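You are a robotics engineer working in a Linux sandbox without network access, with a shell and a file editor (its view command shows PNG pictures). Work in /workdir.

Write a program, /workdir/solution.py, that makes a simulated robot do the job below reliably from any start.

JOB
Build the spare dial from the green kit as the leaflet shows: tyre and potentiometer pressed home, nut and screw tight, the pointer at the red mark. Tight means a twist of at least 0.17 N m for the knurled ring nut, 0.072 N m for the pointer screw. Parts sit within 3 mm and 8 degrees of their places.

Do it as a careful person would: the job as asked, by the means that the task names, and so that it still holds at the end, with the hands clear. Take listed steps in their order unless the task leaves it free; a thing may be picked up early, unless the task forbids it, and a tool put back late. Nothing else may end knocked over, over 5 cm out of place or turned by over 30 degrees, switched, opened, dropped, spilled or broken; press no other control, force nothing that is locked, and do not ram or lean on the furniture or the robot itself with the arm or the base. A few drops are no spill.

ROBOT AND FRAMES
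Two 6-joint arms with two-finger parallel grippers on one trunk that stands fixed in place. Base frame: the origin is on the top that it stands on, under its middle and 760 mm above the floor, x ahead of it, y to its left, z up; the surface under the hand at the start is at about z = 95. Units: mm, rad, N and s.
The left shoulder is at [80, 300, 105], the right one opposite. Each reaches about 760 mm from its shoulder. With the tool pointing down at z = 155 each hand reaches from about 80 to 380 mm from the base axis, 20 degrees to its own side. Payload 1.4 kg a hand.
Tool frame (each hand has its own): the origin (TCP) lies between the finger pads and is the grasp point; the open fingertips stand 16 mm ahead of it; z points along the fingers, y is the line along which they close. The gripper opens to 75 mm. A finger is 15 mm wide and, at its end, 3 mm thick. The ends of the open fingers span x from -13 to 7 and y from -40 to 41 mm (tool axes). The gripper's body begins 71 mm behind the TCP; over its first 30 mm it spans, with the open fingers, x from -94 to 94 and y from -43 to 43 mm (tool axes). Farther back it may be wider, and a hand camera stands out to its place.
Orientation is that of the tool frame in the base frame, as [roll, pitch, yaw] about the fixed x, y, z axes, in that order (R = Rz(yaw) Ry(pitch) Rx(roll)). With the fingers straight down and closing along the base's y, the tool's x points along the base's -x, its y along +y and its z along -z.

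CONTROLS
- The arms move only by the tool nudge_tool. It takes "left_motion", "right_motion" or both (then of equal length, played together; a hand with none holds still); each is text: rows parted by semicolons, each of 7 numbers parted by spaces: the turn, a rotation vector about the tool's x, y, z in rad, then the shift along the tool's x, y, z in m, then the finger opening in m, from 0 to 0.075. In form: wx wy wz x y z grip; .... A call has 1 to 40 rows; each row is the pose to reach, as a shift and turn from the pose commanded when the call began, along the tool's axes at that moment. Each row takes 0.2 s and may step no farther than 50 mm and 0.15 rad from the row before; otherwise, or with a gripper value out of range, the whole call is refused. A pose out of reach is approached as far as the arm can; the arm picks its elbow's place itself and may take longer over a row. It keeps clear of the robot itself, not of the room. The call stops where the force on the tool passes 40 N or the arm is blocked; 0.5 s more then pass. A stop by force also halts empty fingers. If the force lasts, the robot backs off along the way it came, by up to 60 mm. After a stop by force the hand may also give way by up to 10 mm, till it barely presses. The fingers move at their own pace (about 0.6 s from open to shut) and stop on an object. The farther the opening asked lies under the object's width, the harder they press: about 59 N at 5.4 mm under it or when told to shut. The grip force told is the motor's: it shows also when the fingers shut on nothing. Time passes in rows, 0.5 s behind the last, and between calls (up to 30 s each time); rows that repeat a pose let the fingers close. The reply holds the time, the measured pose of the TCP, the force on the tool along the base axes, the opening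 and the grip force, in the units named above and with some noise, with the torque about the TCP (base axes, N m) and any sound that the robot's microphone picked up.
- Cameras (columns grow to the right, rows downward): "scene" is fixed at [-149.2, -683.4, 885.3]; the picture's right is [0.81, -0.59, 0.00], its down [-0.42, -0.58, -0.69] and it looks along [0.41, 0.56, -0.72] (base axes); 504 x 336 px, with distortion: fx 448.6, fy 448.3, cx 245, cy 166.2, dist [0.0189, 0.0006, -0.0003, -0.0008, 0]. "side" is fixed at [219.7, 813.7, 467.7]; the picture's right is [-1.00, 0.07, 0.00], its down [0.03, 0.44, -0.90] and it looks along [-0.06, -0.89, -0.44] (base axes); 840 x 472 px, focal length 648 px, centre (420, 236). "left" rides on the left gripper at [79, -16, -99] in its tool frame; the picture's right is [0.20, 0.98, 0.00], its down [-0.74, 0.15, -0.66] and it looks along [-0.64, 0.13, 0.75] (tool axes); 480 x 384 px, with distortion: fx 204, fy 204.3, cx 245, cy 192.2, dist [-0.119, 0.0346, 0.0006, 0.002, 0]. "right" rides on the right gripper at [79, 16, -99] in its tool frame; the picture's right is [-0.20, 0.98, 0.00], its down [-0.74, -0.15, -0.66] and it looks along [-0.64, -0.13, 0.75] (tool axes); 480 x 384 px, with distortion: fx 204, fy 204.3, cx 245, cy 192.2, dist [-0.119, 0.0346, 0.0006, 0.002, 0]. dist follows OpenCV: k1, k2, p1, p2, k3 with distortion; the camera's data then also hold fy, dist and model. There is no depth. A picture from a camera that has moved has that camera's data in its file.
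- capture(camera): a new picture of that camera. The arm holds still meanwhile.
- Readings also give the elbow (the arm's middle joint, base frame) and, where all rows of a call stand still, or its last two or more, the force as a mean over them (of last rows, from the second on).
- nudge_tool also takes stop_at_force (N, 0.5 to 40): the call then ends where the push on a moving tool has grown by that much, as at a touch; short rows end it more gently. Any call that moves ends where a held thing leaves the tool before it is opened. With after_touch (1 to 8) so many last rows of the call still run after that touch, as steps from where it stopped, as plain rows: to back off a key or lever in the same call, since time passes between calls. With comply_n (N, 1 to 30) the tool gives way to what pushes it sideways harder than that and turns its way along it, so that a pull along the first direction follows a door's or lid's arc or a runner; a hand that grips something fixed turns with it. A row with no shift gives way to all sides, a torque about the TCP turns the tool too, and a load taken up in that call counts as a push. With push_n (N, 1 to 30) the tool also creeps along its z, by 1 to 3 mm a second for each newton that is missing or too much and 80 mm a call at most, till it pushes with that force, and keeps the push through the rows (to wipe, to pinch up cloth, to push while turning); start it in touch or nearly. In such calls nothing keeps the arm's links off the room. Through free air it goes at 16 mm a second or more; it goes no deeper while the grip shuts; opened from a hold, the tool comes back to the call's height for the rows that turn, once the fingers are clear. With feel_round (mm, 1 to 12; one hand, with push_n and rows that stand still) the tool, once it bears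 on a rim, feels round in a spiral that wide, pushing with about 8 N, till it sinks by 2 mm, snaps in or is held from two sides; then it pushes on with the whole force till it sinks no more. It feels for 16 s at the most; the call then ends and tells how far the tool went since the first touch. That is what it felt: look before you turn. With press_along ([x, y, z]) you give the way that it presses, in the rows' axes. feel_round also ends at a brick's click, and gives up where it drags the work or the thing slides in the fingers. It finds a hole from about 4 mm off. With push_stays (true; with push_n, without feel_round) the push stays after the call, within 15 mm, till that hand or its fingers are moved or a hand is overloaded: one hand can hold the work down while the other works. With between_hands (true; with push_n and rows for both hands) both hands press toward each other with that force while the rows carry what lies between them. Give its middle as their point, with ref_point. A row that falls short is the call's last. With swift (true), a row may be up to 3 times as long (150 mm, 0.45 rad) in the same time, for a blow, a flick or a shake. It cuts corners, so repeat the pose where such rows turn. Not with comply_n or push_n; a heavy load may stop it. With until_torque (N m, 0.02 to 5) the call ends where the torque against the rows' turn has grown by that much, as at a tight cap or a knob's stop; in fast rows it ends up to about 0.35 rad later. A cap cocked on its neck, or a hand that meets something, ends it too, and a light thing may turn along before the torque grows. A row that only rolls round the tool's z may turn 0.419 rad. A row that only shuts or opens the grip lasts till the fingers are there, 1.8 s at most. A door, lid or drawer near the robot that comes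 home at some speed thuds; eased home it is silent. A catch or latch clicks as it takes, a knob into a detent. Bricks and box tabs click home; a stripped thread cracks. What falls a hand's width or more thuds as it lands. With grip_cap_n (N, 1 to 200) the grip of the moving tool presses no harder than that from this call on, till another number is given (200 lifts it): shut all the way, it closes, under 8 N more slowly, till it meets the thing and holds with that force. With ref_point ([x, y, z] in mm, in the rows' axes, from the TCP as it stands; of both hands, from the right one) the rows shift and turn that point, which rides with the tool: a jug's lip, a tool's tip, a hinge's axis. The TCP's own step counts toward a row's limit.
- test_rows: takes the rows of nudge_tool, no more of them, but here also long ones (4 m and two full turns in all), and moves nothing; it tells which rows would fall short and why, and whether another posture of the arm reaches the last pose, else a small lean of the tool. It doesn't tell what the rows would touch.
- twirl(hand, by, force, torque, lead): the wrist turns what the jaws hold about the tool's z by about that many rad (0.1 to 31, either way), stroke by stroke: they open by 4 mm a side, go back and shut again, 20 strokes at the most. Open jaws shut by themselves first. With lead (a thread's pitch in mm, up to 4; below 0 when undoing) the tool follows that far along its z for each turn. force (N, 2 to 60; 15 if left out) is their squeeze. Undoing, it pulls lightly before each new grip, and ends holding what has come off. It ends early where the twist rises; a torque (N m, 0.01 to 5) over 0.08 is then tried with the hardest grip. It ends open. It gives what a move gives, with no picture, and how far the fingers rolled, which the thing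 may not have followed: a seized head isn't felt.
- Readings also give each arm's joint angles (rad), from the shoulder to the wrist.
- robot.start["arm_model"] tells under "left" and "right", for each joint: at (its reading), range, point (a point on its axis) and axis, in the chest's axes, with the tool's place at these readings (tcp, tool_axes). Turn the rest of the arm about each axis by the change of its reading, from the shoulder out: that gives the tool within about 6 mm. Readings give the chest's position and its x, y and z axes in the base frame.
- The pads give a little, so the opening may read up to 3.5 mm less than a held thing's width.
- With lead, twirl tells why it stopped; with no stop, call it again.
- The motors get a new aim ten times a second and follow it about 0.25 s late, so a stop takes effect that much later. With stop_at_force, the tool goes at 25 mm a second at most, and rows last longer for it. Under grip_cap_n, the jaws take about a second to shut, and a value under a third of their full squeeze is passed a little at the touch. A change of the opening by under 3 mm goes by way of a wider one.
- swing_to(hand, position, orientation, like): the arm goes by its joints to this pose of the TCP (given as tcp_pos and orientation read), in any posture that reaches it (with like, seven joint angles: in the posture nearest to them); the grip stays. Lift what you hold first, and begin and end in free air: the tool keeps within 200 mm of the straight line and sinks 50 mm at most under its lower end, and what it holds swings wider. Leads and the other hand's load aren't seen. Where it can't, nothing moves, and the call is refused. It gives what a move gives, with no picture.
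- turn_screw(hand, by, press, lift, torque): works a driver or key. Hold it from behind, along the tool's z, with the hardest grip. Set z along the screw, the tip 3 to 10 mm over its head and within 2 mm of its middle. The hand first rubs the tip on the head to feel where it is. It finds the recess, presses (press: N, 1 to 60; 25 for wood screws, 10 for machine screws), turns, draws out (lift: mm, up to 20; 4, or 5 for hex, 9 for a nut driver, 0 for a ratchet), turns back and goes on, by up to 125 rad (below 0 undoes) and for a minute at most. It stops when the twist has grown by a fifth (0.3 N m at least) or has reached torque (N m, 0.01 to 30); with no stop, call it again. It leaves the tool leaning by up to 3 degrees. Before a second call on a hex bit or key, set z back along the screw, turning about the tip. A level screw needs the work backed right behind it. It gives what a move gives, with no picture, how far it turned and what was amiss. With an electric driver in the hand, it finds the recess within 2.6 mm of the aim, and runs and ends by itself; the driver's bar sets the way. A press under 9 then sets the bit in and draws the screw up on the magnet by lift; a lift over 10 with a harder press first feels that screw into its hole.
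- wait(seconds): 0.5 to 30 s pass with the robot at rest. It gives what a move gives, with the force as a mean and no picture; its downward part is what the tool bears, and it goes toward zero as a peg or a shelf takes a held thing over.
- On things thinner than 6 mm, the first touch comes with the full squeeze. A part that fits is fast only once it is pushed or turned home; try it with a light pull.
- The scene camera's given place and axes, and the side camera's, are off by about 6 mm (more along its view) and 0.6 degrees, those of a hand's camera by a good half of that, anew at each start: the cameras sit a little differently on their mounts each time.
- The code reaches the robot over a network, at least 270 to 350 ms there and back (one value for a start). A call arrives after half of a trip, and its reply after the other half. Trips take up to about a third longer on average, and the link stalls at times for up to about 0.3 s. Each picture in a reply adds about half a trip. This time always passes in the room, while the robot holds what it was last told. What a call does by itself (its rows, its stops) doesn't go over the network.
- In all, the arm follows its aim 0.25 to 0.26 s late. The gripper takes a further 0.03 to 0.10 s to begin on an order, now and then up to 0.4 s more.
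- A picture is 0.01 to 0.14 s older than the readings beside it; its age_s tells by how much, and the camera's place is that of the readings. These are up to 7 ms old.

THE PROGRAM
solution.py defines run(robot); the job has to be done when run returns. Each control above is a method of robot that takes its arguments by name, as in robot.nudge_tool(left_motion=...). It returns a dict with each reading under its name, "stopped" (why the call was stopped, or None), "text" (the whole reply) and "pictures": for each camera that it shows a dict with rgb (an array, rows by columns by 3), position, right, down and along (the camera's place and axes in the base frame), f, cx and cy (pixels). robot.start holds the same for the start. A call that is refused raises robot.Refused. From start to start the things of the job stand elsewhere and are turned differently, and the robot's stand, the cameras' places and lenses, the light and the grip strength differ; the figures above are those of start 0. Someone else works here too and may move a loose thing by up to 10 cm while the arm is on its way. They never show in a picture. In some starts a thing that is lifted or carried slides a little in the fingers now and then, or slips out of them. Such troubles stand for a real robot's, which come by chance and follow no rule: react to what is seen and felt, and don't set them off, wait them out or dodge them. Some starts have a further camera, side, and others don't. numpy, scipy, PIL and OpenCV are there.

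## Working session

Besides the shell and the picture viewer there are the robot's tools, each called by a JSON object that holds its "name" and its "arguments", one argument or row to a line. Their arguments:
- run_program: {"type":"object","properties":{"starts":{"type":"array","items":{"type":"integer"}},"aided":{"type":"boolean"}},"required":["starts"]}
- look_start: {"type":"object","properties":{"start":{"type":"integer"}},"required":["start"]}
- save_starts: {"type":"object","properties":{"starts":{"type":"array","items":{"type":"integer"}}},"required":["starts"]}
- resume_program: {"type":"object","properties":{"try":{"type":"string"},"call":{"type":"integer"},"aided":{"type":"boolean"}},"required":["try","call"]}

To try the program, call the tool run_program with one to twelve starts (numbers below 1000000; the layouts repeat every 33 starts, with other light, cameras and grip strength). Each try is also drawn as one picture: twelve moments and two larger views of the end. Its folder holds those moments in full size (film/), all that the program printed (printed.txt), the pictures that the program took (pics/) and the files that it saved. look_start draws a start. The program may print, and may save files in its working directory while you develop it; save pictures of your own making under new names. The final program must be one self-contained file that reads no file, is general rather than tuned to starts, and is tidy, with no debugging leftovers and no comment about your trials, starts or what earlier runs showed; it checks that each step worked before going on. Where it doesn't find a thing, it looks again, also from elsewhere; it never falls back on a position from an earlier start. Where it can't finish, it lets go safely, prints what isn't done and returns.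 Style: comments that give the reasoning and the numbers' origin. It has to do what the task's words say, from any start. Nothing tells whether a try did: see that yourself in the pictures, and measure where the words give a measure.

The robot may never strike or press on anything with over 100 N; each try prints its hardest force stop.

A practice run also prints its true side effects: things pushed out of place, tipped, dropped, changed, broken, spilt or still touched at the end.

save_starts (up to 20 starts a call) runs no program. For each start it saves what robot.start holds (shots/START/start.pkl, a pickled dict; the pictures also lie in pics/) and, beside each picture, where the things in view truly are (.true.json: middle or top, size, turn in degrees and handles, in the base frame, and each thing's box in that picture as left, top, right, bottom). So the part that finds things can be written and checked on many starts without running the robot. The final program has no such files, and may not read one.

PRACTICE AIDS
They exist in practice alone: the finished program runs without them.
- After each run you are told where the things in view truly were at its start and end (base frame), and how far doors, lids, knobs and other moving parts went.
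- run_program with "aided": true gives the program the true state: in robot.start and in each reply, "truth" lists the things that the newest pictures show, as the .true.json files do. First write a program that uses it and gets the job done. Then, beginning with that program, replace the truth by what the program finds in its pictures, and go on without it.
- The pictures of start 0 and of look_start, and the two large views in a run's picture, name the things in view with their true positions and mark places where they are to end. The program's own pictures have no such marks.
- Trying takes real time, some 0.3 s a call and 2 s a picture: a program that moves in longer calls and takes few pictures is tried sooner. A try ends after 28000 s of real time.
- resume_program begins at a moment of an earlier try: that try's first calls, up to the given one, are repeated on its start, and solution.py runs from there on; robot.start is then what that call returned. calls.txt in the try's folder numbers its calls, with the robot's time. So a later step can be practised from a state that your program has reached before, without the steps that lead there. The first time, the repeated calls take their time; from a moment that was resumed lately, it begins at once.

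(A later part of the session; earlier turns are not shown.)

```bash
cd /workdir; cat src/a_core.py src/b_board.py src/c_arm.py
```

```text
"""Builds the spare dial from the green kit.

The leaflet's order: tyre and potentiometer pressed home on the foot, then scale, washer, ring nut
(tightened by hand), pointer, and its screw (tightened with the kit's driver).

The parts have half a millimetre of play, while the arms' readings are off by millimetres and by
degrees. So the kit's board serves as the ruler: every hand-camera picture is fitted to its edges
and print, and each arm learns from that where its tool truly is. The parts are found by fitting
their shapes to the same pictures, and each is seen again just before it is taken and just after it
is let go. Touch does the rest. A step that fails raises Trouble, and is begun anew by looking.

Lengths are in mm and angles in rad; poses are 4 x 4 matrices.
"""

import copy
from dataclasses import dataclass
from itertools import product

import cv2
import numpy as np
from scipy.spatial.transform import Rotation

DEG = np.pi / 180
EX, EY, EZ = np.eye(3)


class Trouble(Exception):
    """A step that cannot be finished as things stand."""


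# ---------------------------------------------------------------------------- geometry

def pose(p=(0, 0, 0), R=None):
    T = np.eye(4)
    T[:3, 3] = p
    if R is not None:
        T[:3, :3] = R
    return T


def inv(T):
    return pose(-T[:3, :3].T @ T[:3, 3], T[:3, :3].T)


def rot(v):
    return cv2.Rodrigues(np.asarray(v, float))[0]


def turn_of(R):
    return Rotation.from_matrix(R).as_rotvec()


def apply(T, P):
    return np.asarray(P, float) @ T[:3, :3].T + T[:3, 3]


def moved(T, x):
    """T shifted by x[:3] and turned about its own origin by x[3:], both in the outer frame."""
    return pose(T[:3, 3] + x[:3], rot(x[3:6]) @ T[:3, :3])


def shifted(T, d):
    return pose(T[:3, 3] + d, T[:3, :3])


def between(A, B):
    """The x for which moved(A, x) is B."""
    return np.r_[B[:3, 3] - A[:3, 3], turn_of(B[:3, :3] @ A[:3, :3].T)]


def upright(p, yaw=0.0):
    return pose(p, rot(EZ * yaw))


def pointing_down(p, yaw=0.0, pitch=0.0):
    """A tool pose. Its camera looks toward the heading yaw; pitch tips the fingers that way."""
    return pose(p, rot(EZ * yaw) @ rot(-EY * pitch) @ np.diag([-1.0, 1, -1]))


def level(heading):
    return np.stack([np.cos(heading), np.sin(heading), 0 * heading], -1)


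def yaw_of(T):
    return np.arctan2(T[1, 0] - T[0, 1], T[0, 0] + T[1, 1])


def heading_of(tool):
    return np.arctan2(-tool[0, 1], tool[1, 1])


def tilt_of(T):
    return np.arccos(np.clip(T[2, 2], -1, 1))


def wrap(a, period=2 * np.pi):
    return (a + period / 2) % period - period / 2


def norm(v):
    return np.linalg.norm(v, axis=-1)


def spread(shift, turn):
    """A pose's covariance from its deviations in mm and in degrees."""
    return np.diag(np.r_[np.ones(3) * shift, np.ones(3) * turn * DEG] ** 2)


# ---------------------------------------------------------------------------- pictures

class View:
    """A picture with its lens. T is the camera's pose, at first as the robot tells it."""

    def __init__(self, picture):
        self.rgb = np.ascontiguousarray(picture['rgb'])
        self.img = cv2.GaussianBlur(self.rgb.astype(np.float32), (0, 0), 0.5)
        self.size = np.array(self.rgb.shape[1::-1])
        axes = np.array([picture['right'], picture['down'], picture['along']], float).T
        self.T = pose(picture['position'], Rotation.from_matrix(axes).as_matrix())
        self.f = np.array([picture['f'], picture.get('fy', picture['f'])], float)
        self.centre = np.array([picture['cx'], picture['cy']]) - 0.5
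        self.dist = np.array(picture.get('dist', np.zeros(5)), float)
        self.hidden = np.zeros(self.rgb.shape[:2], np.uint8)   # pixels that show the gripper

    def project(self, P, T=None):
        T = self.T if T is None else T
        X = (np.asarray(P, float) - T[:3, 3]) @ T[:3, :3]
        depth = np.maximum(X[..., 2], 0.4 * norm(X[..., :2]) + 1e-6)   # behind: far off the picture
        x, y = X[..., 0] / depth, X[..., 1] / depth
        k1, k2, p1, p2, k3 = self.dist
        r2 = x * x + y * y
        k = 1 + r2 * (k1 + r2 * (k2 + r2 * k3))
        u = x * k + 2 * p1 * x * y + p2 * (r2 + 2 * x * x)
        v = y * k + p1 * (r2 + 2 * y * y) + 2 * p2 * x * y
        return np.stack([u, v], -1) * self.f + self.centre

    def on_plane(self, uv, z):
        """Where the rays of these pixels meet the level plane at height z."""
        n = (np.asarray(uv, float) - self.centre) / self.f
        m = cv2.undistortPointsIter(n.reshape(-1, 1, 2), np.eye(3), self.dist, None, None,
                                    (cv2.TERM_CRITERIA_COUNT, 30, 0)).reshape(n.shape)
        ray = np.concatenate([m, np.ones(m.shape[:-1] + (1,))], -1) @ self.T[:3, :3].T
        return self.T[:3, 3] + ray * (z - self.T[2, 3]) / np.minimum(ray[..., 2:], -1e-6)

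    def shows(self, uv, margin=3):
        inside = ((uv >= margin) & (uv <= self.size - 1 - margin)).all(-1)
        at = np.clip(np.round(uv), 0, self.size - 1).astype(int)
        return inside & (self.hidden[at[..., 1], at[..., 0]] == 0)

    def colours(self, uv, img=None):
        img = self.img if img is None else img
        flat = np.asarray(uv, np.float32).reshape(len(uv), -1, 2)
        out = cv2.remap(img, flat[..., 0], flat[..., 1], cv2.INTER_LINEAR,
                        borderMode=cv2.BORDER_REPLICATE)
        return out.reshape(np.shape(uv)[:-1] + img.shape[2:])


def greenness(c):
    """0.15 to 0.3 on the board in any light, about 0 on everything that touches it."""
    return (c[..., 1] - c[..., 0]) / (c[..., 1] + c[..., 0] + 10)


def across(view, P, D, T=None):
    """The pixels of edge points P with tangents D, and their normals (to the right as seen)."""
    uv = view.project(P, T)
    t = view.project(P + 0.2 * D, T) - uv
    t /= norm(t)[:, None] + 1e-9
    return uv, np.stack([-t[:, 1], t[:, 0]], 1)


def find_edges(view, uv, n, reach, test=None):
    """Each pixel's offset along n to the best step of colour within reach, and that step's strength.

    test(before, behind) may rule steps out by the colours on their two sides."""
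    s = np.arange(-reach - 2, reach + 2.01, 0.25)
    side = np.array([-1.0, 0, 1])[:, None] * np.stack([-n[:, 1], n[:, 0]], 1)[:, None, None]
    profile = view.colours(uv[:, None, None] + s[:, None, None] * n[:, None, None] + side).mean(2)
    step = norm(profile[:, 11:-5] - profile[:, 5:-11])             # over 1.5 px, the lens's blur
    before, behind, s = profile[:, :-16], profile[:, 16:], s[8:-8]
    strength = step / (norm(before + behind) / 2 + 25)
    good = strength > 0.035                                        # the grain gives up to 0.03
    good[:, [0, -1]] = False
    good[:, 1:-1] &= (step[:, 1:-1] >= step[:, :-2]) & (step[:, 1:-1] > step[:, 2:])
    if test is not None:
        good &= test(before, behind)
    score = good * np.minimum(strength, 0.2) * np.exp(-0.5 * (s / (0.7 * reach)) ** 2)
    i, k = np.arange(len(uv)), np.clip(score.argmax(1), 1, len(s) - 2)
    a, b, c = step[i, k - 1], step[i, k], step[i, k + 1]
    offset = s[k] + 0.25 * np.clip(0.5 * (a - c) / np.minimum(a - 2 * b + c, -1e-6), -1, 1)
    return offset, strength[i, k] * good[i, k]


def fit_pose(prior, cov, measure, reaches, start=None):
    """The pose that agrees best with a prior and with marks found in pictures.

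    measure(T, reach) gives a function of the pose that tells each mark's error in px, and the
    marks' deviations. Returns the pose, the information from the marks alone and their errors."""
    T = prior if start is None else start
    stiffness = np.linalg.inv(cov)
    probes = np.diag([0.05, 0.05, 0.05, 5e-4, 5e-4, 5e-4])
    for reach in reaches:
        errors, sigma = measure(T, reach)
        for _ in range(4):
            e = errors(T)
            J = np.stack([(errors(moved(T, d)) - e) / d.sum() for d in probes], 1)
            weight = 1 / (1 + (e / max(0.4, reach / 5)) ** 2) / (sigma * max(1, reach / 3)) ** 2
            info = J.T @ (J * weight[:, None])
            T = moved(T, np.linalg.solve(info + stiffness,
                                         stiffness @ between(T, prior) - J.T @ (weight * e)))
    return T, info, errors(T)


def line(a, b, step=2.5, trim=1.0):
    """Points and tangents along a straight edge, without its very ends."""
    a, b = np.array(a, float), np.array(b, float)
    length = norm(b - a)
    along = np.linspace(trim, length - trim, max(2, int((length - 2 * trim) / step) + 1))
    return a + along[:, None] * (b - a) / length, np.tile((b - a) / length, (len(along), 1))


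def joined(pieces):
    return [np.concatenate(column) for column in zip(*pieces)]


# ---------------------------------------------------------------------------- the kit's board
# Everything is planned in the kit's frame: origin on the bench under the hub, x toward the
# leaflet, y to the left. The measures come from fitting edges in many hand-camera pictures.

BOARD = (-85.0, 125.0, -250.0, 250.0)    # x from, x to, y from, y to
BOARD_TOP = 12.0
NEST = (48.5, 53.5, 25.5, 8.0, 17.0)     # its four corners: outer x, outer y, length, width, top
# The printed words: text, middle x, middle y, type size (mm to the em).
WORDS = [('DIAL', 114.0, 15.5, 17.4), ('KIT', 114.0, -22.0, 17.4), ('SCALE', 22.0, 119.0, 9.6),
         ('SCREWDRIVER', 39.5, 209.5, 7.0), ('POINTER', 27.0, -125.5, 9.8),
         ('POTENTIOMETER', -69.5, 201.0, 7.7), ('TYRE', -69.5, 119.0, 9.6),
         ('WASHER', -70.0, -100.0, 9.6), ('RING NUT', -70.0, -158.0, 9.6),
         ('SCREW', -69.5, -212.0, 9.6)]
# The print is a bold grotesque; these are its letters' widths in thousandths of an em.
LETTER_WIDTH = dict(E=667, G=778, I=278, L=611, M=833, O=778, P=667, S=667, T=611, V=667, W=944,
                    Y=667, **{' ': 278})


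def word_points(text, x, y, size):
    """Points that cover the ink of a printed word, drawn with OpenCV's stroke font."""
    scale, strips = 0.03, []                       # px to a thousandth of an em
    for letter in text:
        width = LETTER_WIDTH.get(letter, 722)
        left = 5 if letter in 'ATVWY' else 45 if letter in 'CGOS' else 70
        right = 70 if letter in 'HIMNU' else 45 if letter in 'CDEGOPS' else 10
        strip = np.zeros((round(716 * scale), round(width * scale)), np.uint8)
        if letter != ' ':
            ink = cv2.putText(np.zeros((160, 160), np.uint8), letter, (25, 130), 0, 4, 255, 19)
            u, v, w, h = cv2.boundingRect(ink)
            a, b = round(left * scale), round((width - right) * scale)
            strip[:, a:b] = cv2.resize(ink[v:v + h, u:u + w], (b - a, len(strip)),
                                       interpolation=cv2.INTER_AREA)
        strips.append(strip)
    ink = np.hstack(strips)
    at = (np.argwhere(ink > 127) + 0.5 - np.array(ink.shape) / 2) * size / 1000 / scale
    return np.c_[x - at[:, 0], y - at[:, 1], np.full(len(at), BOARD_TOP)]


WORD_POINTS = [word_points(*word) for word in WORDS]


def find_word(view, points, T, reach):
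    """How far the word is, in px, from where the camera pose T shows it; None if it isn't seen."""
    uv = view.project(points, T)
    if not view.shows(uv, reach + 4).all() or np.linalg.eigvalsh(np.cov(uv.T))[0] < 0.8:
        return None
    low = np.floor(uv.min(0)).astype(int) - 3
    size = np.ceil(uv.max(0)).astype(int) + 4 - low
    fine = np.zeros(size[::-1] * 4, np.float32)
    at = ((uv - low + 0.5) * 4).astype(int)
    np.add.at(fine, (at[:, 1], at[:, 0]), 1)
    ink = cv2.resize(cv2.GaussianBlur(fine, (0, 0), 3.4), tuple(size), interpolation=cv2.INTER_AREA)
    outline = cv2.fillConvexPoly(np.zeros(size[::-1], np.uint8),
                                 cv2.convexHull(np.round(uv - low).astype(np.int32)), 1)
    outline = cv2.dilate(outline, np.ones((5, 5), np.uint8))
    (u0, v0), (u1, v1) = low - reach, low + size + reach
    if min(u0, v0) < 0 or u1 > view.size[0] or v1 > view.size[1]:
        return None
    window = np.log(view.img[v0:v1, u0:u1, 0] + 20)    # red parts white from green best
    match = np.nan_to_num(cv2.matchTemplate(window, ink, cv2.TM_CCOEFF_NORMED, mask=outline),
                          posinf=0, neginf=0)
    v, u = np.unravel_index(match.argmax(), match.shape)
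    if match[v, u] < 0.65 or min(u, v) == 0 or max(u, v) == 2 * reach:
        return None
    m = match[v - 1:v + 2, u - 1:u + 2].astype(float)
    mixed = (m[0, 0] + m[2, 2] - m[0, 2] - m[2, 0]) / 4
    curve = np.array([[m[1, 0] - 2 * m[1, 1] + m[1, 2], mixed],
                      [mixed, m[0, 1] - 2 * m[1, 1] + m[2, 1]]]) - 1e-4 * np.eye(2)
    peak = -np.linalg.solve(curve, np.array([m[1, 2] - m[1, 0], m[2, 1] - m[0, 1]]) / 2)
    return np.array([u, v]) - reach + np.clip(peak, -1, 1)


def board_edges(eye):
    """Where the green ends, seen from eye: the board's rim and the nest. Green lies on the left."""
    x0, x1, y0, y1 = BOARD
    corners = [(x, y, BOARD_TOP) for x, y in ((x0, y0), (x1, y0), (x1, y1), (x0, y1))]
    pieces = [line(a, b, 6, 3) for a, b in zip(corners, corners[1:] + corners[:1])]
    X, Y, length, width, top = NEST
    for sx, sy in ((1, 1), (1, -1), (-1, 1), (-1, -1)):
        path = np.array([(X - length, Y - width), (X - length, Y), (X, Y), (X, Y - length),
                         (X - width, Y - length)])[::sx * sy] * (sx, sy)
        for a, b in zip(path, path[1:]):
            faces_eye = (a[1] - b[1]) * (eye[0] - a[0]) + (b[0] - a[0]) * (eye[1] - a[1]) > 0
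            z = BOARD_TOP if faces_eye else top
            pieces.append(line((*a, z), (*b, z), 2.2, 2.5))
    return joined(pieces)


def board_marks(view, T, reach):
    """The board's edges and words as found in the picture: point, pixel, normal and deviation."""
    P, D = board_edges(T[:3, 3])
    uv, n = across(view, P, D, T)
    seen = view.shows(uv)
    marks = [(np.zeros((0, 3)), np.zeros((0, 2)), np.zeros((0, 2)), np.zeros(0))]
    if seen.any():
        P, uv, n = P[seen], uv[seen], n[seen]
        offset, strength = find_edges(view, uv, n, reach,
                                      lambda a, b: greenness(a) - greenness(b) > 0.06)
        # Edges are found to 0.15 px, but neighbours err alike, so each counts for less.
        marks.append([a[strength > 0] for a in
                      (P, uv + offset[:, None] * n, n, np.full(len(P), 0.7))])
    for points in WORD_POINTS:
        offset = find_word(view, points, T, int(reach) + 1)
        if offset is not None:
            middle = np.tile(points.mean(0), (2, 1))
            marks.append((middle, view.project(middle, T) + offset, np.eye(2), np.full(2, 0.2)))
    return joined(marks)


def fit_board(view, T, cov, reaches, start=None):
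    """The camera's pose in the kit's frame, its information, and how many marks agree with it."""
    def measure(T, reach):
        P, uv, n, sigma = board_marks(view, T, reach)
        return lambda T: ((view.project(P, T) - uv) * n).sum(1), sigma

    T, info, errors = fit_pose(T, cov, measure, reaches, start)
    return T, info, int((np.abs(errors) < 0.7).sum())
< truncated lines 342-404 >
...convexHull(np.round(view.project(points, T)).astype(np.int32))
    cv2.fillConvexPoly(view.hidden, hull, 1)
    cv2.polylines(view.hidden, [hull], True, 1, 2 * margin + 1)


class Chain:
    """An arm's kinematics in the base frame, as the robot tells them."""

    def __init__(self, start, side):
        model = start['arm_model'][side]
        chest = pose(start['chest position'], np.array(start['chest axes']).T)
        self.zero = np.array(model['at'])[JOINTS]
        self.limits = np.array(model['range'])[JOINTS]
        self.points = apply(chest, np.array(model['point'])[JOINTS])
        axes = np.array(model['axis'])[JOINTS] @ chest[:3, :3].T
        self.axes = axes / norm(axes)[:, None]
        axes = Rotation.from_matrix(np.array(model['tool_axes']).T).as_matrix()
        self.tool = chest @ pose(model['tcp'], axes)

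    def forward(self, q):
        """The tool's pose, and a point on each joint's axis and that axis."""
        R, p, points, axes = np.eye(3), np.zeros(3), np.empty((6, 3)), np.empty((6, 3))
        for i, angle in enumerate(q - self.zero):
            points[i], axes[i] = R @ self.points[i] + p, R @ self.axes[i]
            R = R @ rot(self.axes[i] * angle)
            p = points[i] - R @ self.points[i]
        return pose(p, R) @ self.tool, points, axes

    def inverse(self, T, q):
        """The joint angles for the tool pose T that lie next to q, or None."""
        q = np.array(q, float)
        scale = np.array([1, 1, 1, 200, 200, 200.0])     # weighs a rad like the wrist's length
        for _ in range(25):
            at, points, axes = self.forward(q)
            error = between(at, T) * scale
            if norm(error) < 0.02:
                return q
            J = np.hstack([np.cross(axes, at[:3, 3] - points), axes]).T * scale[:, None]
            step = np.linalg.solve(J.T @ J + 4 * np.eye(6), J.T @ error)
            q += step * min(1, 0.5 / np.abs(step).max())
        return None

    def guess(self, T):
        """Joint angles with the elbow up, and the waist and roll about right for the pose T."""
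        x, y, _ = apply(T, WRIST) - self.points[0]
        bearing = np.arctan2(y, x)
        roll = wrap(bearing - heading_of(T)) * np.sign(self.axes[5] @ self.tool[:3, 2])
        return np.array([bearing * np.sign(self.axes[0, 2]), 0.5, 1.6, 1.2, np.pi / 2, roll])

    def leeway(self, q):
        return np.minimum(q - self.limits[:, 0], self.limits[:, 1] - q).min()


class Hand:
    """One arm. It learns from every picture of the board where its tool truly is.

    A Kalman filter holds what parts the readings from the truth: the kit's place as this arm
    meets it, each joint's offset, the sag of the three joints that carry weight, the camera's
    seat, and a remainder (play in the joints) that fades as the arm moves on."""

    BASE, OFFSET, SAG, SEAT, REST = (slice(0, 6), slice(6, 12), slice(12, 15), slice(15, 21),
                                     slice(21, 27))
    REST_SPREAD = spread(1.0, 0.2)

    def __init__(self, robot, side, kit):
        self.robot, self.side = robot, side
        self.chain = Chain(robot.start, side)
        self.base = inv(kit)
        self.state = np.zeros(27)
        self.cov = np.diag(np.r_[[25, 25, 10], np.array([0.4, 0.4, 3]) * DEG,
                                 np.array([1.5, 2, 2, 3, 2.5, 2]) * DEG,
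                                 np.array([0.5, 0.5, 1]) * DEG,
                                 np.full(3, 3.5), np.full(3, 0.35 * DEG), np.ones(6)] ** 2)
        self.cov[self.REST, self.REST] = self.REST_SPREAD
        self.shoulder = apply(self.base, self.chain.points[0])
        self.held, self.hold = None, None       # the part in the fingers, and its pose in the tool's frame
        self.q, self.seatings, self.sightings, self.heard = None, 0, 0, ''
        self.note(robot.start)
        self.aim = self.read
        self.opening = self.width
        self.lens = inv(self.read) @ View(robot.start['pictures'][side]).T

    # -- where the hand is

    def note(self, reply):
        """Takes in a reply's readings."""
        get = lambda name: reply[f'{self.side}_{name}']
        self.reply, self.width, self.squeeze = reply, get('width'), get('grip_force')
        self.heard += reply.get('heard') or ''
        self.read = pose(get('tcp_pos'), Rotation.from_euler('xyz', get('orientation')).as_matrix())
        coarse = np.array(get('joint angles'))[JOINTS]
        q = self.chain.inverse(self.read, coarse)
        q = coarse if q is None else q
        if self.q is not None:
            kept = np.exp(-np.abs(q - self.q).sum() / 0.8)
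            self.state[self.REST] *= kept
            self.cov[self.REST] *= kept
            self.cov[:, self.REST] *= kept
            self.cov[self.REST, self.REST] += (1 - kept ** 2) * self.REST_SPREAD
        self.q = q

    def true_pose(self, q, state=None):
        """The tool's pose in the kit's frame when the joints read q."""
        x = self.state if state is None else state
        T, points, axes = self.chain.forward(q)
        # The weight's lever about the shoulder, elbow and wrist, less its usual size.
        lever = np.cross(T[:3, 3] - 90 * T[:3, 2] - 40 * T[:3, 0] - points[1:4], -EZ)
        load = ((lever * axes[1:4]).sum(1) - (300, 250, 0)) / 150
        q = q + x[self.OFFSET] + np.r_[0, x[self.SAG] * load, 0, 0]
        T = moved(np.eye(4), x[self.BASE]) @ self.base @ self.chain.forward(q)[0]
        return moved(T, x[self.REST])

    def camera_seat(self, state=None):
        return moved(self.lens, (self.state if state is None else state)[self.SEAT])

    @property
    def tool(self):
        return self.true_pose(self.q)

    @property
    def load(self):
        """The pose of the part that the hand holds."""
        return self.tool @ self.hold

    def bearing(self, p):
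        """The heading from the shoulder to p; with it the wrist's roll is in mid range."""
        return np.arctan2(p[1] - self.shoulder[1], p[0] - self.shoulder[0])

    def reading_for(self, T, q=None):
        """The joint readings near q at which the tool truly has the pose T; None if out of reach."""
        q = self.chain.guess(inv(self.base) @ T) if q is None else q
        for _ in range(5):
            error = inv(self.true_pose(q)) @ T
            if norm(error[:3, 3]) < 0.05 and norm(turn_of(error[:3, :3])) < 3e-4:
                break
            q = self.chain.inverse(self.chain.forward(q)[0] @ error, q)
            if q is None:
                return None
        return q if self.chain.leeway(q) > 0 else None

    def eased(self, T):
        """T, leaning outward about the load or the fingertips if the wrist's pitch would end."""
        tip = apply(T, self.hold[:3, 3] if self.held else TIP * EZ)
        axis = np.cross(level(self.bearing(tip)), EZ)
        for lean in (0, 1, 2, 3.5, 5, 7, 10):
            R = rot(axis * lean * DEG)
            other = pose(tip - R @ tip, R) @ T
            q = self.reading_for(other)
            if q is not None and self.chain.leeway(q) > 0.015:
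                return other
        return T

    def expect(self, model):
        """A pose that model(state) gives, its slopes by the state, and its covariance."""
        T = model(self.state)
        slopes = np.stack([between(T, model(self.state + d)) for d in np.eye(27) * 1e-4], 1) * 1e4
        return T, slopes, slopes @ self.cov @ slopes.T

    def learn(self, model, found, info):
        """Updates the state with a pose that was fitted under the prior from expect(model)."""
        T, slopes, cov = self.expect(model)
        gain = self.cov @ slopes.T @ np.linalg.inv(cov)
        for _ in range(3):
            self.state = self.state + gain @ between(model(self.state), found)
        left = np.linalg.inv(np.linalg.inv(cov) + info)
        self.cov = self.cov - gain @ (cov - left) @ gain.T
        self.cov = (self.cov + self.cov.T) / 2

    def camera(self, state):
        return self.true_pose(self.q, state) @ self.camera_seat(state)

    def find_fingers(self, view):
        """Learns the camera's seat from the outlines of the fingers, which must be empty."""
        T, _, cov = self.expect(self.camera_seat)
        P, D = finger_edges(self.width, self.lens[:3, 3])

        def measure(T, reach):
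            uv, n = across(view, P, D, T)
            offset, strength = find_edges(view, uv, n, reach, lambda a, b: (
                (greenness(b) - greenness(a) > 0.06) | (b.sum(-1) > 1.4 * a.sum(-1))))
            k, uv = strength > 0, uv + offset[:, None] * n
            return lambda T: ((view.project(P[k], T) - uv[k]) * n[k]).sum(1), np.full(k.sum(), 0.5)

        unsure = np.trace(cov[:3, :3]) > 2 ** 2
        found, info, errors = fit_pose(T, cov, measure, (16, 10, 6, 3, 2) if unsure else (3, 2))
        if (np.abs(errors) < 0.5).sum() > 0.6 * len(P):
            self.learn(self.camera_seat, found, info)
            self.seatings += 1

    def hide_gripper(self, view):
        seat, margin = self.camera_seat(), 2 if self.seatings else 12
        for sign in (-1, 1):
            corners = finger(sign, self.width)
            hide(view, corners[[0, 1, 2, 4, 5, 6]], seat, margin)
            hide(view, corners[[2, 3, 4, 6, 7, 8, 9]], seat, margin)
        hide(view, [(x, y, z) for x in (-94, -5) for y in (-62, 62) for z in (-62, -130)], seat, margin)

    def locate(self, view):
        """Finds the camera's pose from the board in its picture; tells whether that worked."""
        T, _, cov = self.expect(self.camera)
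        found, count = None, 0
        if np.trace(cov[:3, :3]) < 8 ** 2:
            found, info, count = fit_board(view, T, cov, (6, 3, 2))
        if count < 60:
            # Far from sure: begin also where the green as a whole puts the board.
            view.T = T
            kit = find_board([view], 150)
            for start in [T] + ([] if kit is None else [inv(kit) @ T]):
                wide = fit_board(view, T, cov, (22, 15, 10, 6, 3, 2), start)
                if wide[2] > count + 10:
                    found, info, count = wide
        error = np.zeros(6) if found is None else between(T, found)
        view.located = count >= 40 and error @ np.linalg.solve(cov, error) < 100
        if view.located:
            self.learn(self.camera, found, info)
            self.sightings += 1
        view.T, view.tool = self.camera(self.state), self.tool
        return view.located

    def doubt(self):
        """The board lies loose on the bench, and may have been pushed."""
        self.cov[self.BASE, self.BASE] += spread((12, 12, 1), (0.1, 0.1, 2))

    def look(self):
        view = View(self.robot.capture(camera=self.side)['pictures'][self.side])
        if self.seatings < 4 and self.held is None and self.width > 30:
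            self.find_fingers(view)
        self.hide_gripper(view)
        if self.held:
            view.T = self.camera_seat()
            self.hold = see_hold(view, self.held, self.hold)
            hide(view, apply(self.hold, self.held.hull))
        self.locate(view)
        return view

    # -- moving

    def send(self, aims, openings=None, **options):
        """Plays poses given in the readings' terms, a row each. Tells whether the call was stopped."""
        openings = [self.opening] * len(aims) if openings is None else openings
        rows = []
        for T, opening in zip(aims, openings):
            step = inv(self.aim) @ T
            numbers = np.r_[turn_of(step[:3, :3]), step[:3, 3] / 1000, np.clip(opening, 0, OPEN) / 1000]
            rows.append(' '.join(f'{v:.6f}' for v in numbers))
        try:
            reply = self.robot.nudge_tool(**{f'{self.side}_motion': '; '.join(rows)}, **options)
        except self.robot.Refused as refusal:
            raise Trouble(f'a move was refused: {refusal}') from refusal
        self.note(reply)
        self.aim, self.opening = aims[-1], openings[-1]
        if reply['stopped'] or 'out of reach' in reply['text']:
            self.aim = self.read        # the robot has changed its command to about this
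        self.check_load()
        return bool(reply['stopped'])

    def check_load(self):
        """Fingers that have shut far under the width of their load have lost it."""
        if self.held and self.width < 0.6 * self.held.width:
            part, self.held = self.held, None
            part.last = upright((*self.load[:2, 3], BOARD_TOP))
            raise Trouble(f'the {part.name} has slipped out of the fingers')

    def trim(self):
        """Takes most of the lag after a free move as lasting; the rest is the friction's chance."""
        self.aim = moved(self.aim, 0.6 * between(self.aim, self.read))

    def go(self, T, speed=30.0, **options):
        """Straight to the true pose T, by speed mm a row. Tells whether the call was stopped."""
        q = self.reading_for(T, self.q)
        if q is None:
            raise Trouble(f'the {self.side} hand cannot reach a place')
        way = between(self.aim, self.chain.forward(q)[0])
        count = min(40, int(max(norm(way[:3]) / speed, norm(way[3:]) / 0.13)) + 1)
        stopped = self.send([moved(self.aim, way * k / count) for k in range(1, count + 1)], **options)
        if 'stop_at_force' not in options:      # a lag from touching something is not to last
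            self.trim()
        return stopped

    def settle(self, T, within=0.8, tries=4, point=(0, 0, 14)):
        """Goes to T until the given point of the tool is within so many mm of its place."""
        T = self.eased(T)
        for _ in range(tries):
            error = apply(self.tool, point) - apply(T, point)
            if norm(error * (1, 1, 0.7)) < within and norm(between(self.tool, T)[3:]) < max(within, 1) * DEG:
                break
            self.go(T, speed=12)

    def grip(self, opening, **options):
        self.send([self.aim], [opening], **options)

    def back_off(self, way):
        """Straight along the vector way, for as much of it as the arm's range allows."""
        for share in (1, 0.85, 0.7, 0.4):
            T = self.eased(shifted(self.tool, share * way))
            if self.reading_for(T, self.q) is not None:
                self.settle(T, 3)
                break
        if (self.tool[:3, 3] - T[:3, 3]) @ way < -8 * norm(way):
            raise Trouble(f'the {self.side} hand does not come free')

    def circle(self):
        """From a touch, slides the load round in a widening spiral so that it can drop into a hole.

        The arm gives 1 mm for 0.7 N. Pressed on by just 2 N the load follows about 2.5 mm behind
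        the aim, so this covers 2 mm round, in turns as far apart as the parts have play."""
        down = self.read[:3, :3] @ -self.tool[2, :3]
        a, b = np.linalg.svd(down[None])[2][1:]
        turns = np.arange(36) * 2 * np.pi / 9
        radii = np.linspace(1.5, 4.5, len(turns))
        ways = [r * (np.cos(t) * a + np.sin(t) * b) for r, t in zip(radii, turns)] + [0, 0]
        self.send([shifted(self.aim, way + 3 * down) for way in ways])
```

```bash
cd /workdir; sed -n 118,147p src/b_board.py; sed -n 1,40p src/c_arm.py; cat src/d_shapes.py
```

```text
    T, info, errors = fit_pose(T, cov, measure, reaches, start)
    return T, info, int((np.abs(errors) < 0.7).sum())


def find_board(views, within=900):
    """The kit's frame in the views' frame, from the green that they show, or None."""
    cell = 3.0
    xs = ys = np.arange(-within - 270, within + 270, cell)
    grid = np.stack(np.broadcast_arrays(xs[:, None], ys, BOARD_TOP), -1)
    evidence = np.zeros(grid.shape[:2], np.float32)
    for view in views:
        uv = view.project(grid)
        c, seen = view.colours(uv), view.shows(uv)
        if seen.any():
            c = c / np.median(c[seen], 0) * 100         # most of the bench is grey
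            green = (greenness(c) > 0.1) & (c[..., 1] > c[..., 2])
            evidence += seen * np.where(green, 1, -0.25)    # an arm may hide the green
    best = (0, None)
    r = np.arange(-100, 101) * cell
    for yaw in np.arange(-60, 61, 2) * DEG:
        x = r[:, None] * np.cos(yaw) + r * np.sin(yaw)
        y = r * np.cos(yaw) - r[:, None] * np.sin(yaw)
        outside = np.max([BOARD[0] - x, x - BOARD[1], BOARD[2] - y, y - BOARD[3]], 0)
        nest = (np.abs(x) < NEST[0] - 8) & (np.abs(y) < NEST[1] - 8)
        shape = np.where(nest, -2, np.where(outside < 0, 1, -2.0 * (outside < 25)))
        score = cv2.filter2D(evidence, -1, shape.astype(np.float32), borderType=cv2.BORDER_CONSTANT)
        i, j = np.unravel_index(score.argmax(), score.shape)
        if score[i, j] > max(best[0], 1000):            # a tenth of the board, seen once
            best = (score[i, j], upright((xs[i], ys[j], 0), yaw))
    return best[1]


# ---------------------------------------------------------------------------- the arms

JOINTS = [0, 1, 3, 4, 5, 6]     # the readings list a seventh joint, which does not move
OPEN = 75.0
TIP = 16.5                      # the fingertips ahead of the TCP: 16 as told, and the pads' skin
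WRIST = (-44.0, 0.0, -165.0)    # where the last two axes meet, in the tool's frame


# A finger's corners in the tool's frame, y counted outward from half the opening; fitted to its
# outline at several openings. The pad is a blade, 15 mm wide at the tip, that widens toward -x.
FINGER = np.array([(7.26, -0.42, 15.46), (7.09, 2.77, 15.46), (7.03, 7.52, -10.9),
                   (6.95, 23.93, -50.0), (8.49, 2.91, -45.0), (-7.26, -0.05, 14.91),
                   (-45.61, 1.79, -30.0), (8.0, 27.0, -62.0), (8.0, 0.0, -62.0), (-80.0, 0.0, -70.0)])


def finger(sign, width):
    return (FINGER + (0, width / 2, 0)) * (1, sign, 1)


def finger_edges(width, eye):
    """The fingers' outlines as seen from eye, with the finger on the left of each piece."""
    pieces = []
    for sign in (-1, 1):
        corners, facing = finger(sign, width), width / 2 - sign * eye[1]
        rims = [(6, 5), (5, 0)] if facing > 8 else [(4, 0)] if facing < -5 else []
        for a, b in [(1, 2), (2, 3)] + rims:
            pieces.append(line(*corners[[a, b][::-sign]], 3, 3))
    return joined(pieces)


def hide(view, points, T=None, margin=2):
    """Marks the pixels that a convex thing with these corners covers."""
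    hull = cv2.convexHull(np.round(view.project(points, T)).astype(np.int32))
    cv2.fillConvexPoly(view.hidden, hull, 1)
    cv2.polylines(view.hidden, [hull], True, 1, 2 * margin + 1)


class Chain:


# ---------------------------------------------------------------------------- shapes

class Solid:
    """An upright prism. marked names its edges that show: b(ottom rim), t(op rim), s(ides)."""

    def __init__(self, z0, z1, colour, marked):
        self.z0, self.z1, self.colour, self.marked = z0, z1, colour, marked

    @property
    def rims(self):
        return [z for z, key in ((self.z0, 'b'), (self.z1, 't')) if key in self.marked]

    def raised(self, height):
        other = copy.copy(self)
        other.z0, other.z1 = self.z0 + height, self.z1 + height
        return other

    def stretch(self, eye, rays):
        """From and to which multiples of the rays they run between the solid's two heights."""
        t = (np.array([[self.z0], [self.z1]]) - eye[2]) / (rays[:, 2] + 1e-12)
        return t.min(0), t.max(0)


class Round(Solid):
    """A cylinder, or a ring where bore is given."""

    def __init__(self, radius, z0, z1, colour=None, marked='bts', bore=0.0, at=(0, 0)):
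        super().__init__(z0, z1, colour, marked)
        self.radius, self.bore, self.at = radius, bore, np.array(at, float)
        angles = np.arange(12) * np.pi / 6
        self.outline = self.at + radius * np.c_[np.cos(angles), np.sin(angles)]

    def sideways(self, xy):
        r = norm(xy - self.at)
        return np.maximum(r - self.radius, self.bore - r) if self.bore else r - self.radius

    def entry(self, eye, rays):
        """The multiple of each ray at which it first meets the solid; infinite for a miss."""
        o, d = eye[:2] - self.at, rays[:, :2]
        a, b = (d * d).sum(1) + 1e-12, d @ o

        def within(radius):
            root = b * b - a * (o @ o - radius ** 2)
            half = np.where(root > 0, np.sqrt(np.abs(root)), -np.inf)
            return (-b - half) / a, (-b + half) / a

        (t0, t1), (r0, r1), (b0, b1) = self.stretch(eye, rays), within(self.radius), within(self.bore)
        t = np.maximum(t0, r0)
        t = np.where((t > b0) & (t < b1), b1, t)
        return np.where(t < np.minimum(t1, r1), t, np.inf)

    def edges(self, eye, step):
        pieces = []
        for radius in (self.radius, self.bore)[:1 + (self.bore > 0)]:
            angles = np.linspace(0, 2 * np.pi, max(12, int(6 * radius / step)), endpoint=False)
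            out = np.c_[np.cos(angles), np.sin(angles), 0 * angles]
            pieces += [((*self.at, z) + radius * out, np.cross(EZ, out)) for z in self.rims]
        x, y = eye[:2] - self.at
        if 's' in self.marked and self.z1 - self.z0 > 3 and np.hypot(x, y) > 1.5 * self.radius:
            for a in np.arctan2(y, x) + np.array([-1, 1]) * np.arccos(self.radius / np.hypot(x, y)):
                p = self.at + self.radius * np.array([np.cos(a), np.sin(a)])
                pieces.append(line((*p, self.z0), (*p, self.z1), 1.5 * step))
        return pieces


class Block(Solid):
    """A prism over a convex outline, given anticlockwise."""

    def __init__(self, outline, z0, z1, colour=None, marked='bts'):
        super().__init__(z0, z1, colour, marked)
        self.outline = np.array(outline, float)
        sides = np.roll(self.outline, -1, 0) - self.outline
        self.normals = np.c_[sides[:, 1], -sides[:, 0]] / norm(sides)[:, None]
        self.levels = (self.outline * self.normals).sum(1)

    def sideways(self, xy):
        return (xy @ self.normals.T - self.levels).max(-1)

    def entry(self, eye, rays):
        rate = rays[:, :2] @ self.normals.T + 1e-12
        t, (t0, t1) = (self.levels - self.normals @ eye[:2]) / rate, self.stretch(eye, rays)
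        t0 = np.maximum(t0, np.where(rate < 0, t, -np.inf).max(1))
        return np.where(t0 < np.minimum(t1, np.where(rate > 0, t, np.inf).min(1)), t0, np.inf)

    def edges(self, eye, step):
        pieces = [line((*a, z), (*b, z), step) for z in self.rims
                  for a, b in zip(self.outline, np.roll(self.outline, -1, 0)) if norm(a - b) > 2.2]
        if 's' in self.marked and self.z1 - self.z0 > 4:
            pieces += [line((*p, self.z0), (*p, self.z1), 1.5 * step) for p in self.outline]
        return pieces


def box(x0, x1, y0, y1, *rest):
    return Block([(x0, y0), (x1, y0), (x1, y1), (x0, y1)], *rest)


def square(half, *rest):
    return box(-half, half, -half, half, *rest)


def handle(half, *rest):
    """A cross-section of the driver's handle: a rounded square, turned as it stands in its holder."""
    way = level((np.arange(20) + 0.5) * np.pi / 10)
    radius = half * (np.abs(way[:, :2] / (1, 0.913)) ** 2.7).sum(1) ** (-1 / 2.7)
    return Block((way * radius[:, None] @ rot(EZ * 11.7 * DEG).T)[:, :2], *rest)


def distance(solids, P):
    """How far the points P lie outside the nearest of these solids; below 0 inside."""
    nearest = np.full(P.shape[:-1], 1e3)
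    for solid in solids:
        a = solid.sideways(P[..., :2])
        b = np.maximum(solid.z0 - P[..., 2], P[..., 2] - solid.z1)
        outside = np.hypot(np.maximum(a, 0), np.maximum(b, 0))
        nearest = np.minimum(nearest, outside + np.minimum(np.maximum(a, b), 0))
    return nearest


SQUARE = (0, 90, 180, 270)
HANDLE = 72     # mm from the driver's tip to the middle of its dark grip
BITE = 4        # mm from the fingertips back to the middle of the pads' contact


@dataclass(eq=False)
class Part:
    """A thing of the kit. Its frame has the origin under its axis and, once it is mounted, lies
    like the kit's: keys toward +x, red mark and pointer toward +y."""

    name: str
    solids: list
    tips: float = 0         # the fingertips' height over its underside when it is held
    width: float = 0        # what the opening reads then
    opening: float = 0      # the opening to come in with
    entry: float = 0        # the height of its underside where it first meets the dial ...
    home: float = 0         # ... and where it is home
    press: float = 0        # the force in N that makes it snap home; 0 if it just slides on
    flats: tuple = ()       # the headings, in degrees, at which the pads meet flat sides
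    bare: bool = False      # it is of bare steel
    keyed: bool = False     # it fits only when turned like the foot
    stand: tuple = None     # where the kit keeps it, if that is on a post or in a holder
    sunk: float = 0         # how deep it stands in that holder
    waist: float = 0        # where along its axis it is taken when it lies, if not as it stands
    proof: float = 0.55     # the match, up to 1, that it reaches in a picture and other things don't
    T: np.ndarray = None    # its pose as last seen; None while it is lost or in a hand
    views: tuple = ()       # the pictures that show it at that pose
    last: np.ndarray = None     # while it is lost: its pose before
    first: np.ndarray = None    # the pose from which it was first taken

    @property
    def hull(self):
        return np.array([(*p, z) for s in self.solids for z in (s.z0, s.z1) for p in s.outline])

    @property
    def grasp_point(self):
        return np.array([0, 0, self.tips + BITE])

    @property
    def clear(self):
        """How far back from the grasp the fingers are well clear of it."""
        return max(35, self.hull[:, 2].max() - self.tips + 8)

    def kept_at(self, T):
        return bool(self.stand) and norm(T[:2, 3] - self.stand[:2]) < 5 and tilt_of(T) < 20 * DEG

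    def lose(self):
        self.T, self.views, self.last = None, (), self.last if self.T is None else self.T

    def coloured(self, colour):
        return [solid for solid in self.solids if solid.colour == colour]


def kit_parts():
    """The parts in the leaflet's order. Their measures come from fitting these shapes to
    hand-camera pictures; holes that only show as dark patches are drawn as such."""
    return [
        Part('tyre', [Round(28.8, 1.6, 16.5, 'dark', 'bs', 19.8), Round(28, 16.5, 18, 'dark', 't', 19.8)],
             tips=3, width=56.3, opening=75, entry=36, home=18, press=18),
        Part('potentiometer',
             [Round(15.9, 0.8, 22.3, None, 'b'), Round(16, 22.3, 29, 'blue', 'b'),
              Round(16, 29, 29.7, None, 't'), Round(5.8, 29.7, 45, 'yellow', 'bs'),
              square(4.15, 45, 59.2, None, 'ts'),
              square(2.2, 58.9, 59.22, 'dark', 't'), box(15, 22, -9.5, 9.5, 21, 22.5, 'red', 't')],
             tips=46.5, width=8.1, opening=28, entry=36, home=18, press=18, flats=SQUARE, keyed=True,
             proof=0.42),
        Part('scale', [Round(29.2, -0.3, 4, 'white', 'bt', 6.4), box(-1, 1, 21, 26.4, 3.9, 4.02, 'red', 't')],
             tips=-3, width=56, opening=72, entry=77, home=48, keyed=True, stand=(68, 118, 24)),
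        Part('washer', [Round(11.75, 0, 2, None, 't', 6.2)],
             tips=-1.5, width=22.2, opening=36, entry=77, home=52, stand=(-30, -100, 24), bare=True,
             proof=0.5),
        Part('nut', [Round(12.3, 0.1, 9.2, 'yellow', 'bts', 6.35)],
             tips=2, width=23.6, opening=38, entry=77, home=61.6),
        Part('pointer', [square(9.65, 0.2, 15.1, 'yellow'), square(2.7, 14.9, 15.12, 'dark', 't'),
                         Block([(-3.5, 9), (3.5, 9), (1.2, 34.5), (-1.2, 34.5)], 0.1, 3.4, 'yellow')],
             tips=5.5, width=18.4, opening=36, entry=77, home=65.4, flats=SQUARE, keyed=True),
        Part('screw', [Round(2, 0, 9.8, None, 's'), Round(4.35, 9.8, 13.4, 'dark', 'bt')],
             tips=10.3, width=7.7, opening=20, entry=80.5, home=75, stand=(-30, -212, 20), sunk=10,
             waist=11.6, bare=True, proof=0.3),
        Part('screwdriver',
             [Round(2.6, 5, 12, 'dark', 'bs'), Round(3, 12, 45.1, None, 's'), Round(1, 0, 5, None, ''),
              handle(13.2, 45.1, 55.5, 'green', 'b'), handle(13.25, 55.5, 63, 'dark', 'b'),
              handle(15, 63, 74, 'dark', ''), handle(17.2, 74, 87.5, 'dark', ''),
              handle(17.35, 87.5, 91, 'green', 'b'), handle(12, 91, 96, 'green', '')],
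             tips=42, width=28.3, opening=48, entry=89, home=81, flats=(11.7, 191.7),
             stand=(65.2, 208.4, 12), sunk=38, waist=55, proof=0.45)]


FOOT = [box(-40, 40, -45, 45, 12, 18, None, 't'), Round(19.7, 18, 36, None, 't', 16.4)]
# What stands on the board, likewise measured: the nest, the posts of scale, washer and screw, the
# nut's peg and the driver's holder.
FITTINGS = [box(-49, 49, -54, 54, 0, 17), Round(12, 0, 24, at=(68, 118)),
            Round(8, 0, 24, at=(-30, -100)), Round(5, 24, 28, at=(-30, -100)),
            Round(7.5, 0, 30, at=(-30, -212)), Round(5, 0, 18, at=(-30, -156)),
            Round(13, 0, 50, at=(65.2, 208.4))]


def floor_under(P):
    """The height of the bench, the board or the foot's plate under these points."""
    xy = np.asarray(P, float)[..., :2]
    return np.maximum(*(solid.z1 * (solid.sideways(xy) < 0) for solid in (box(*BOARD, 0, BOARD_TOP), FOOT[0])))
```

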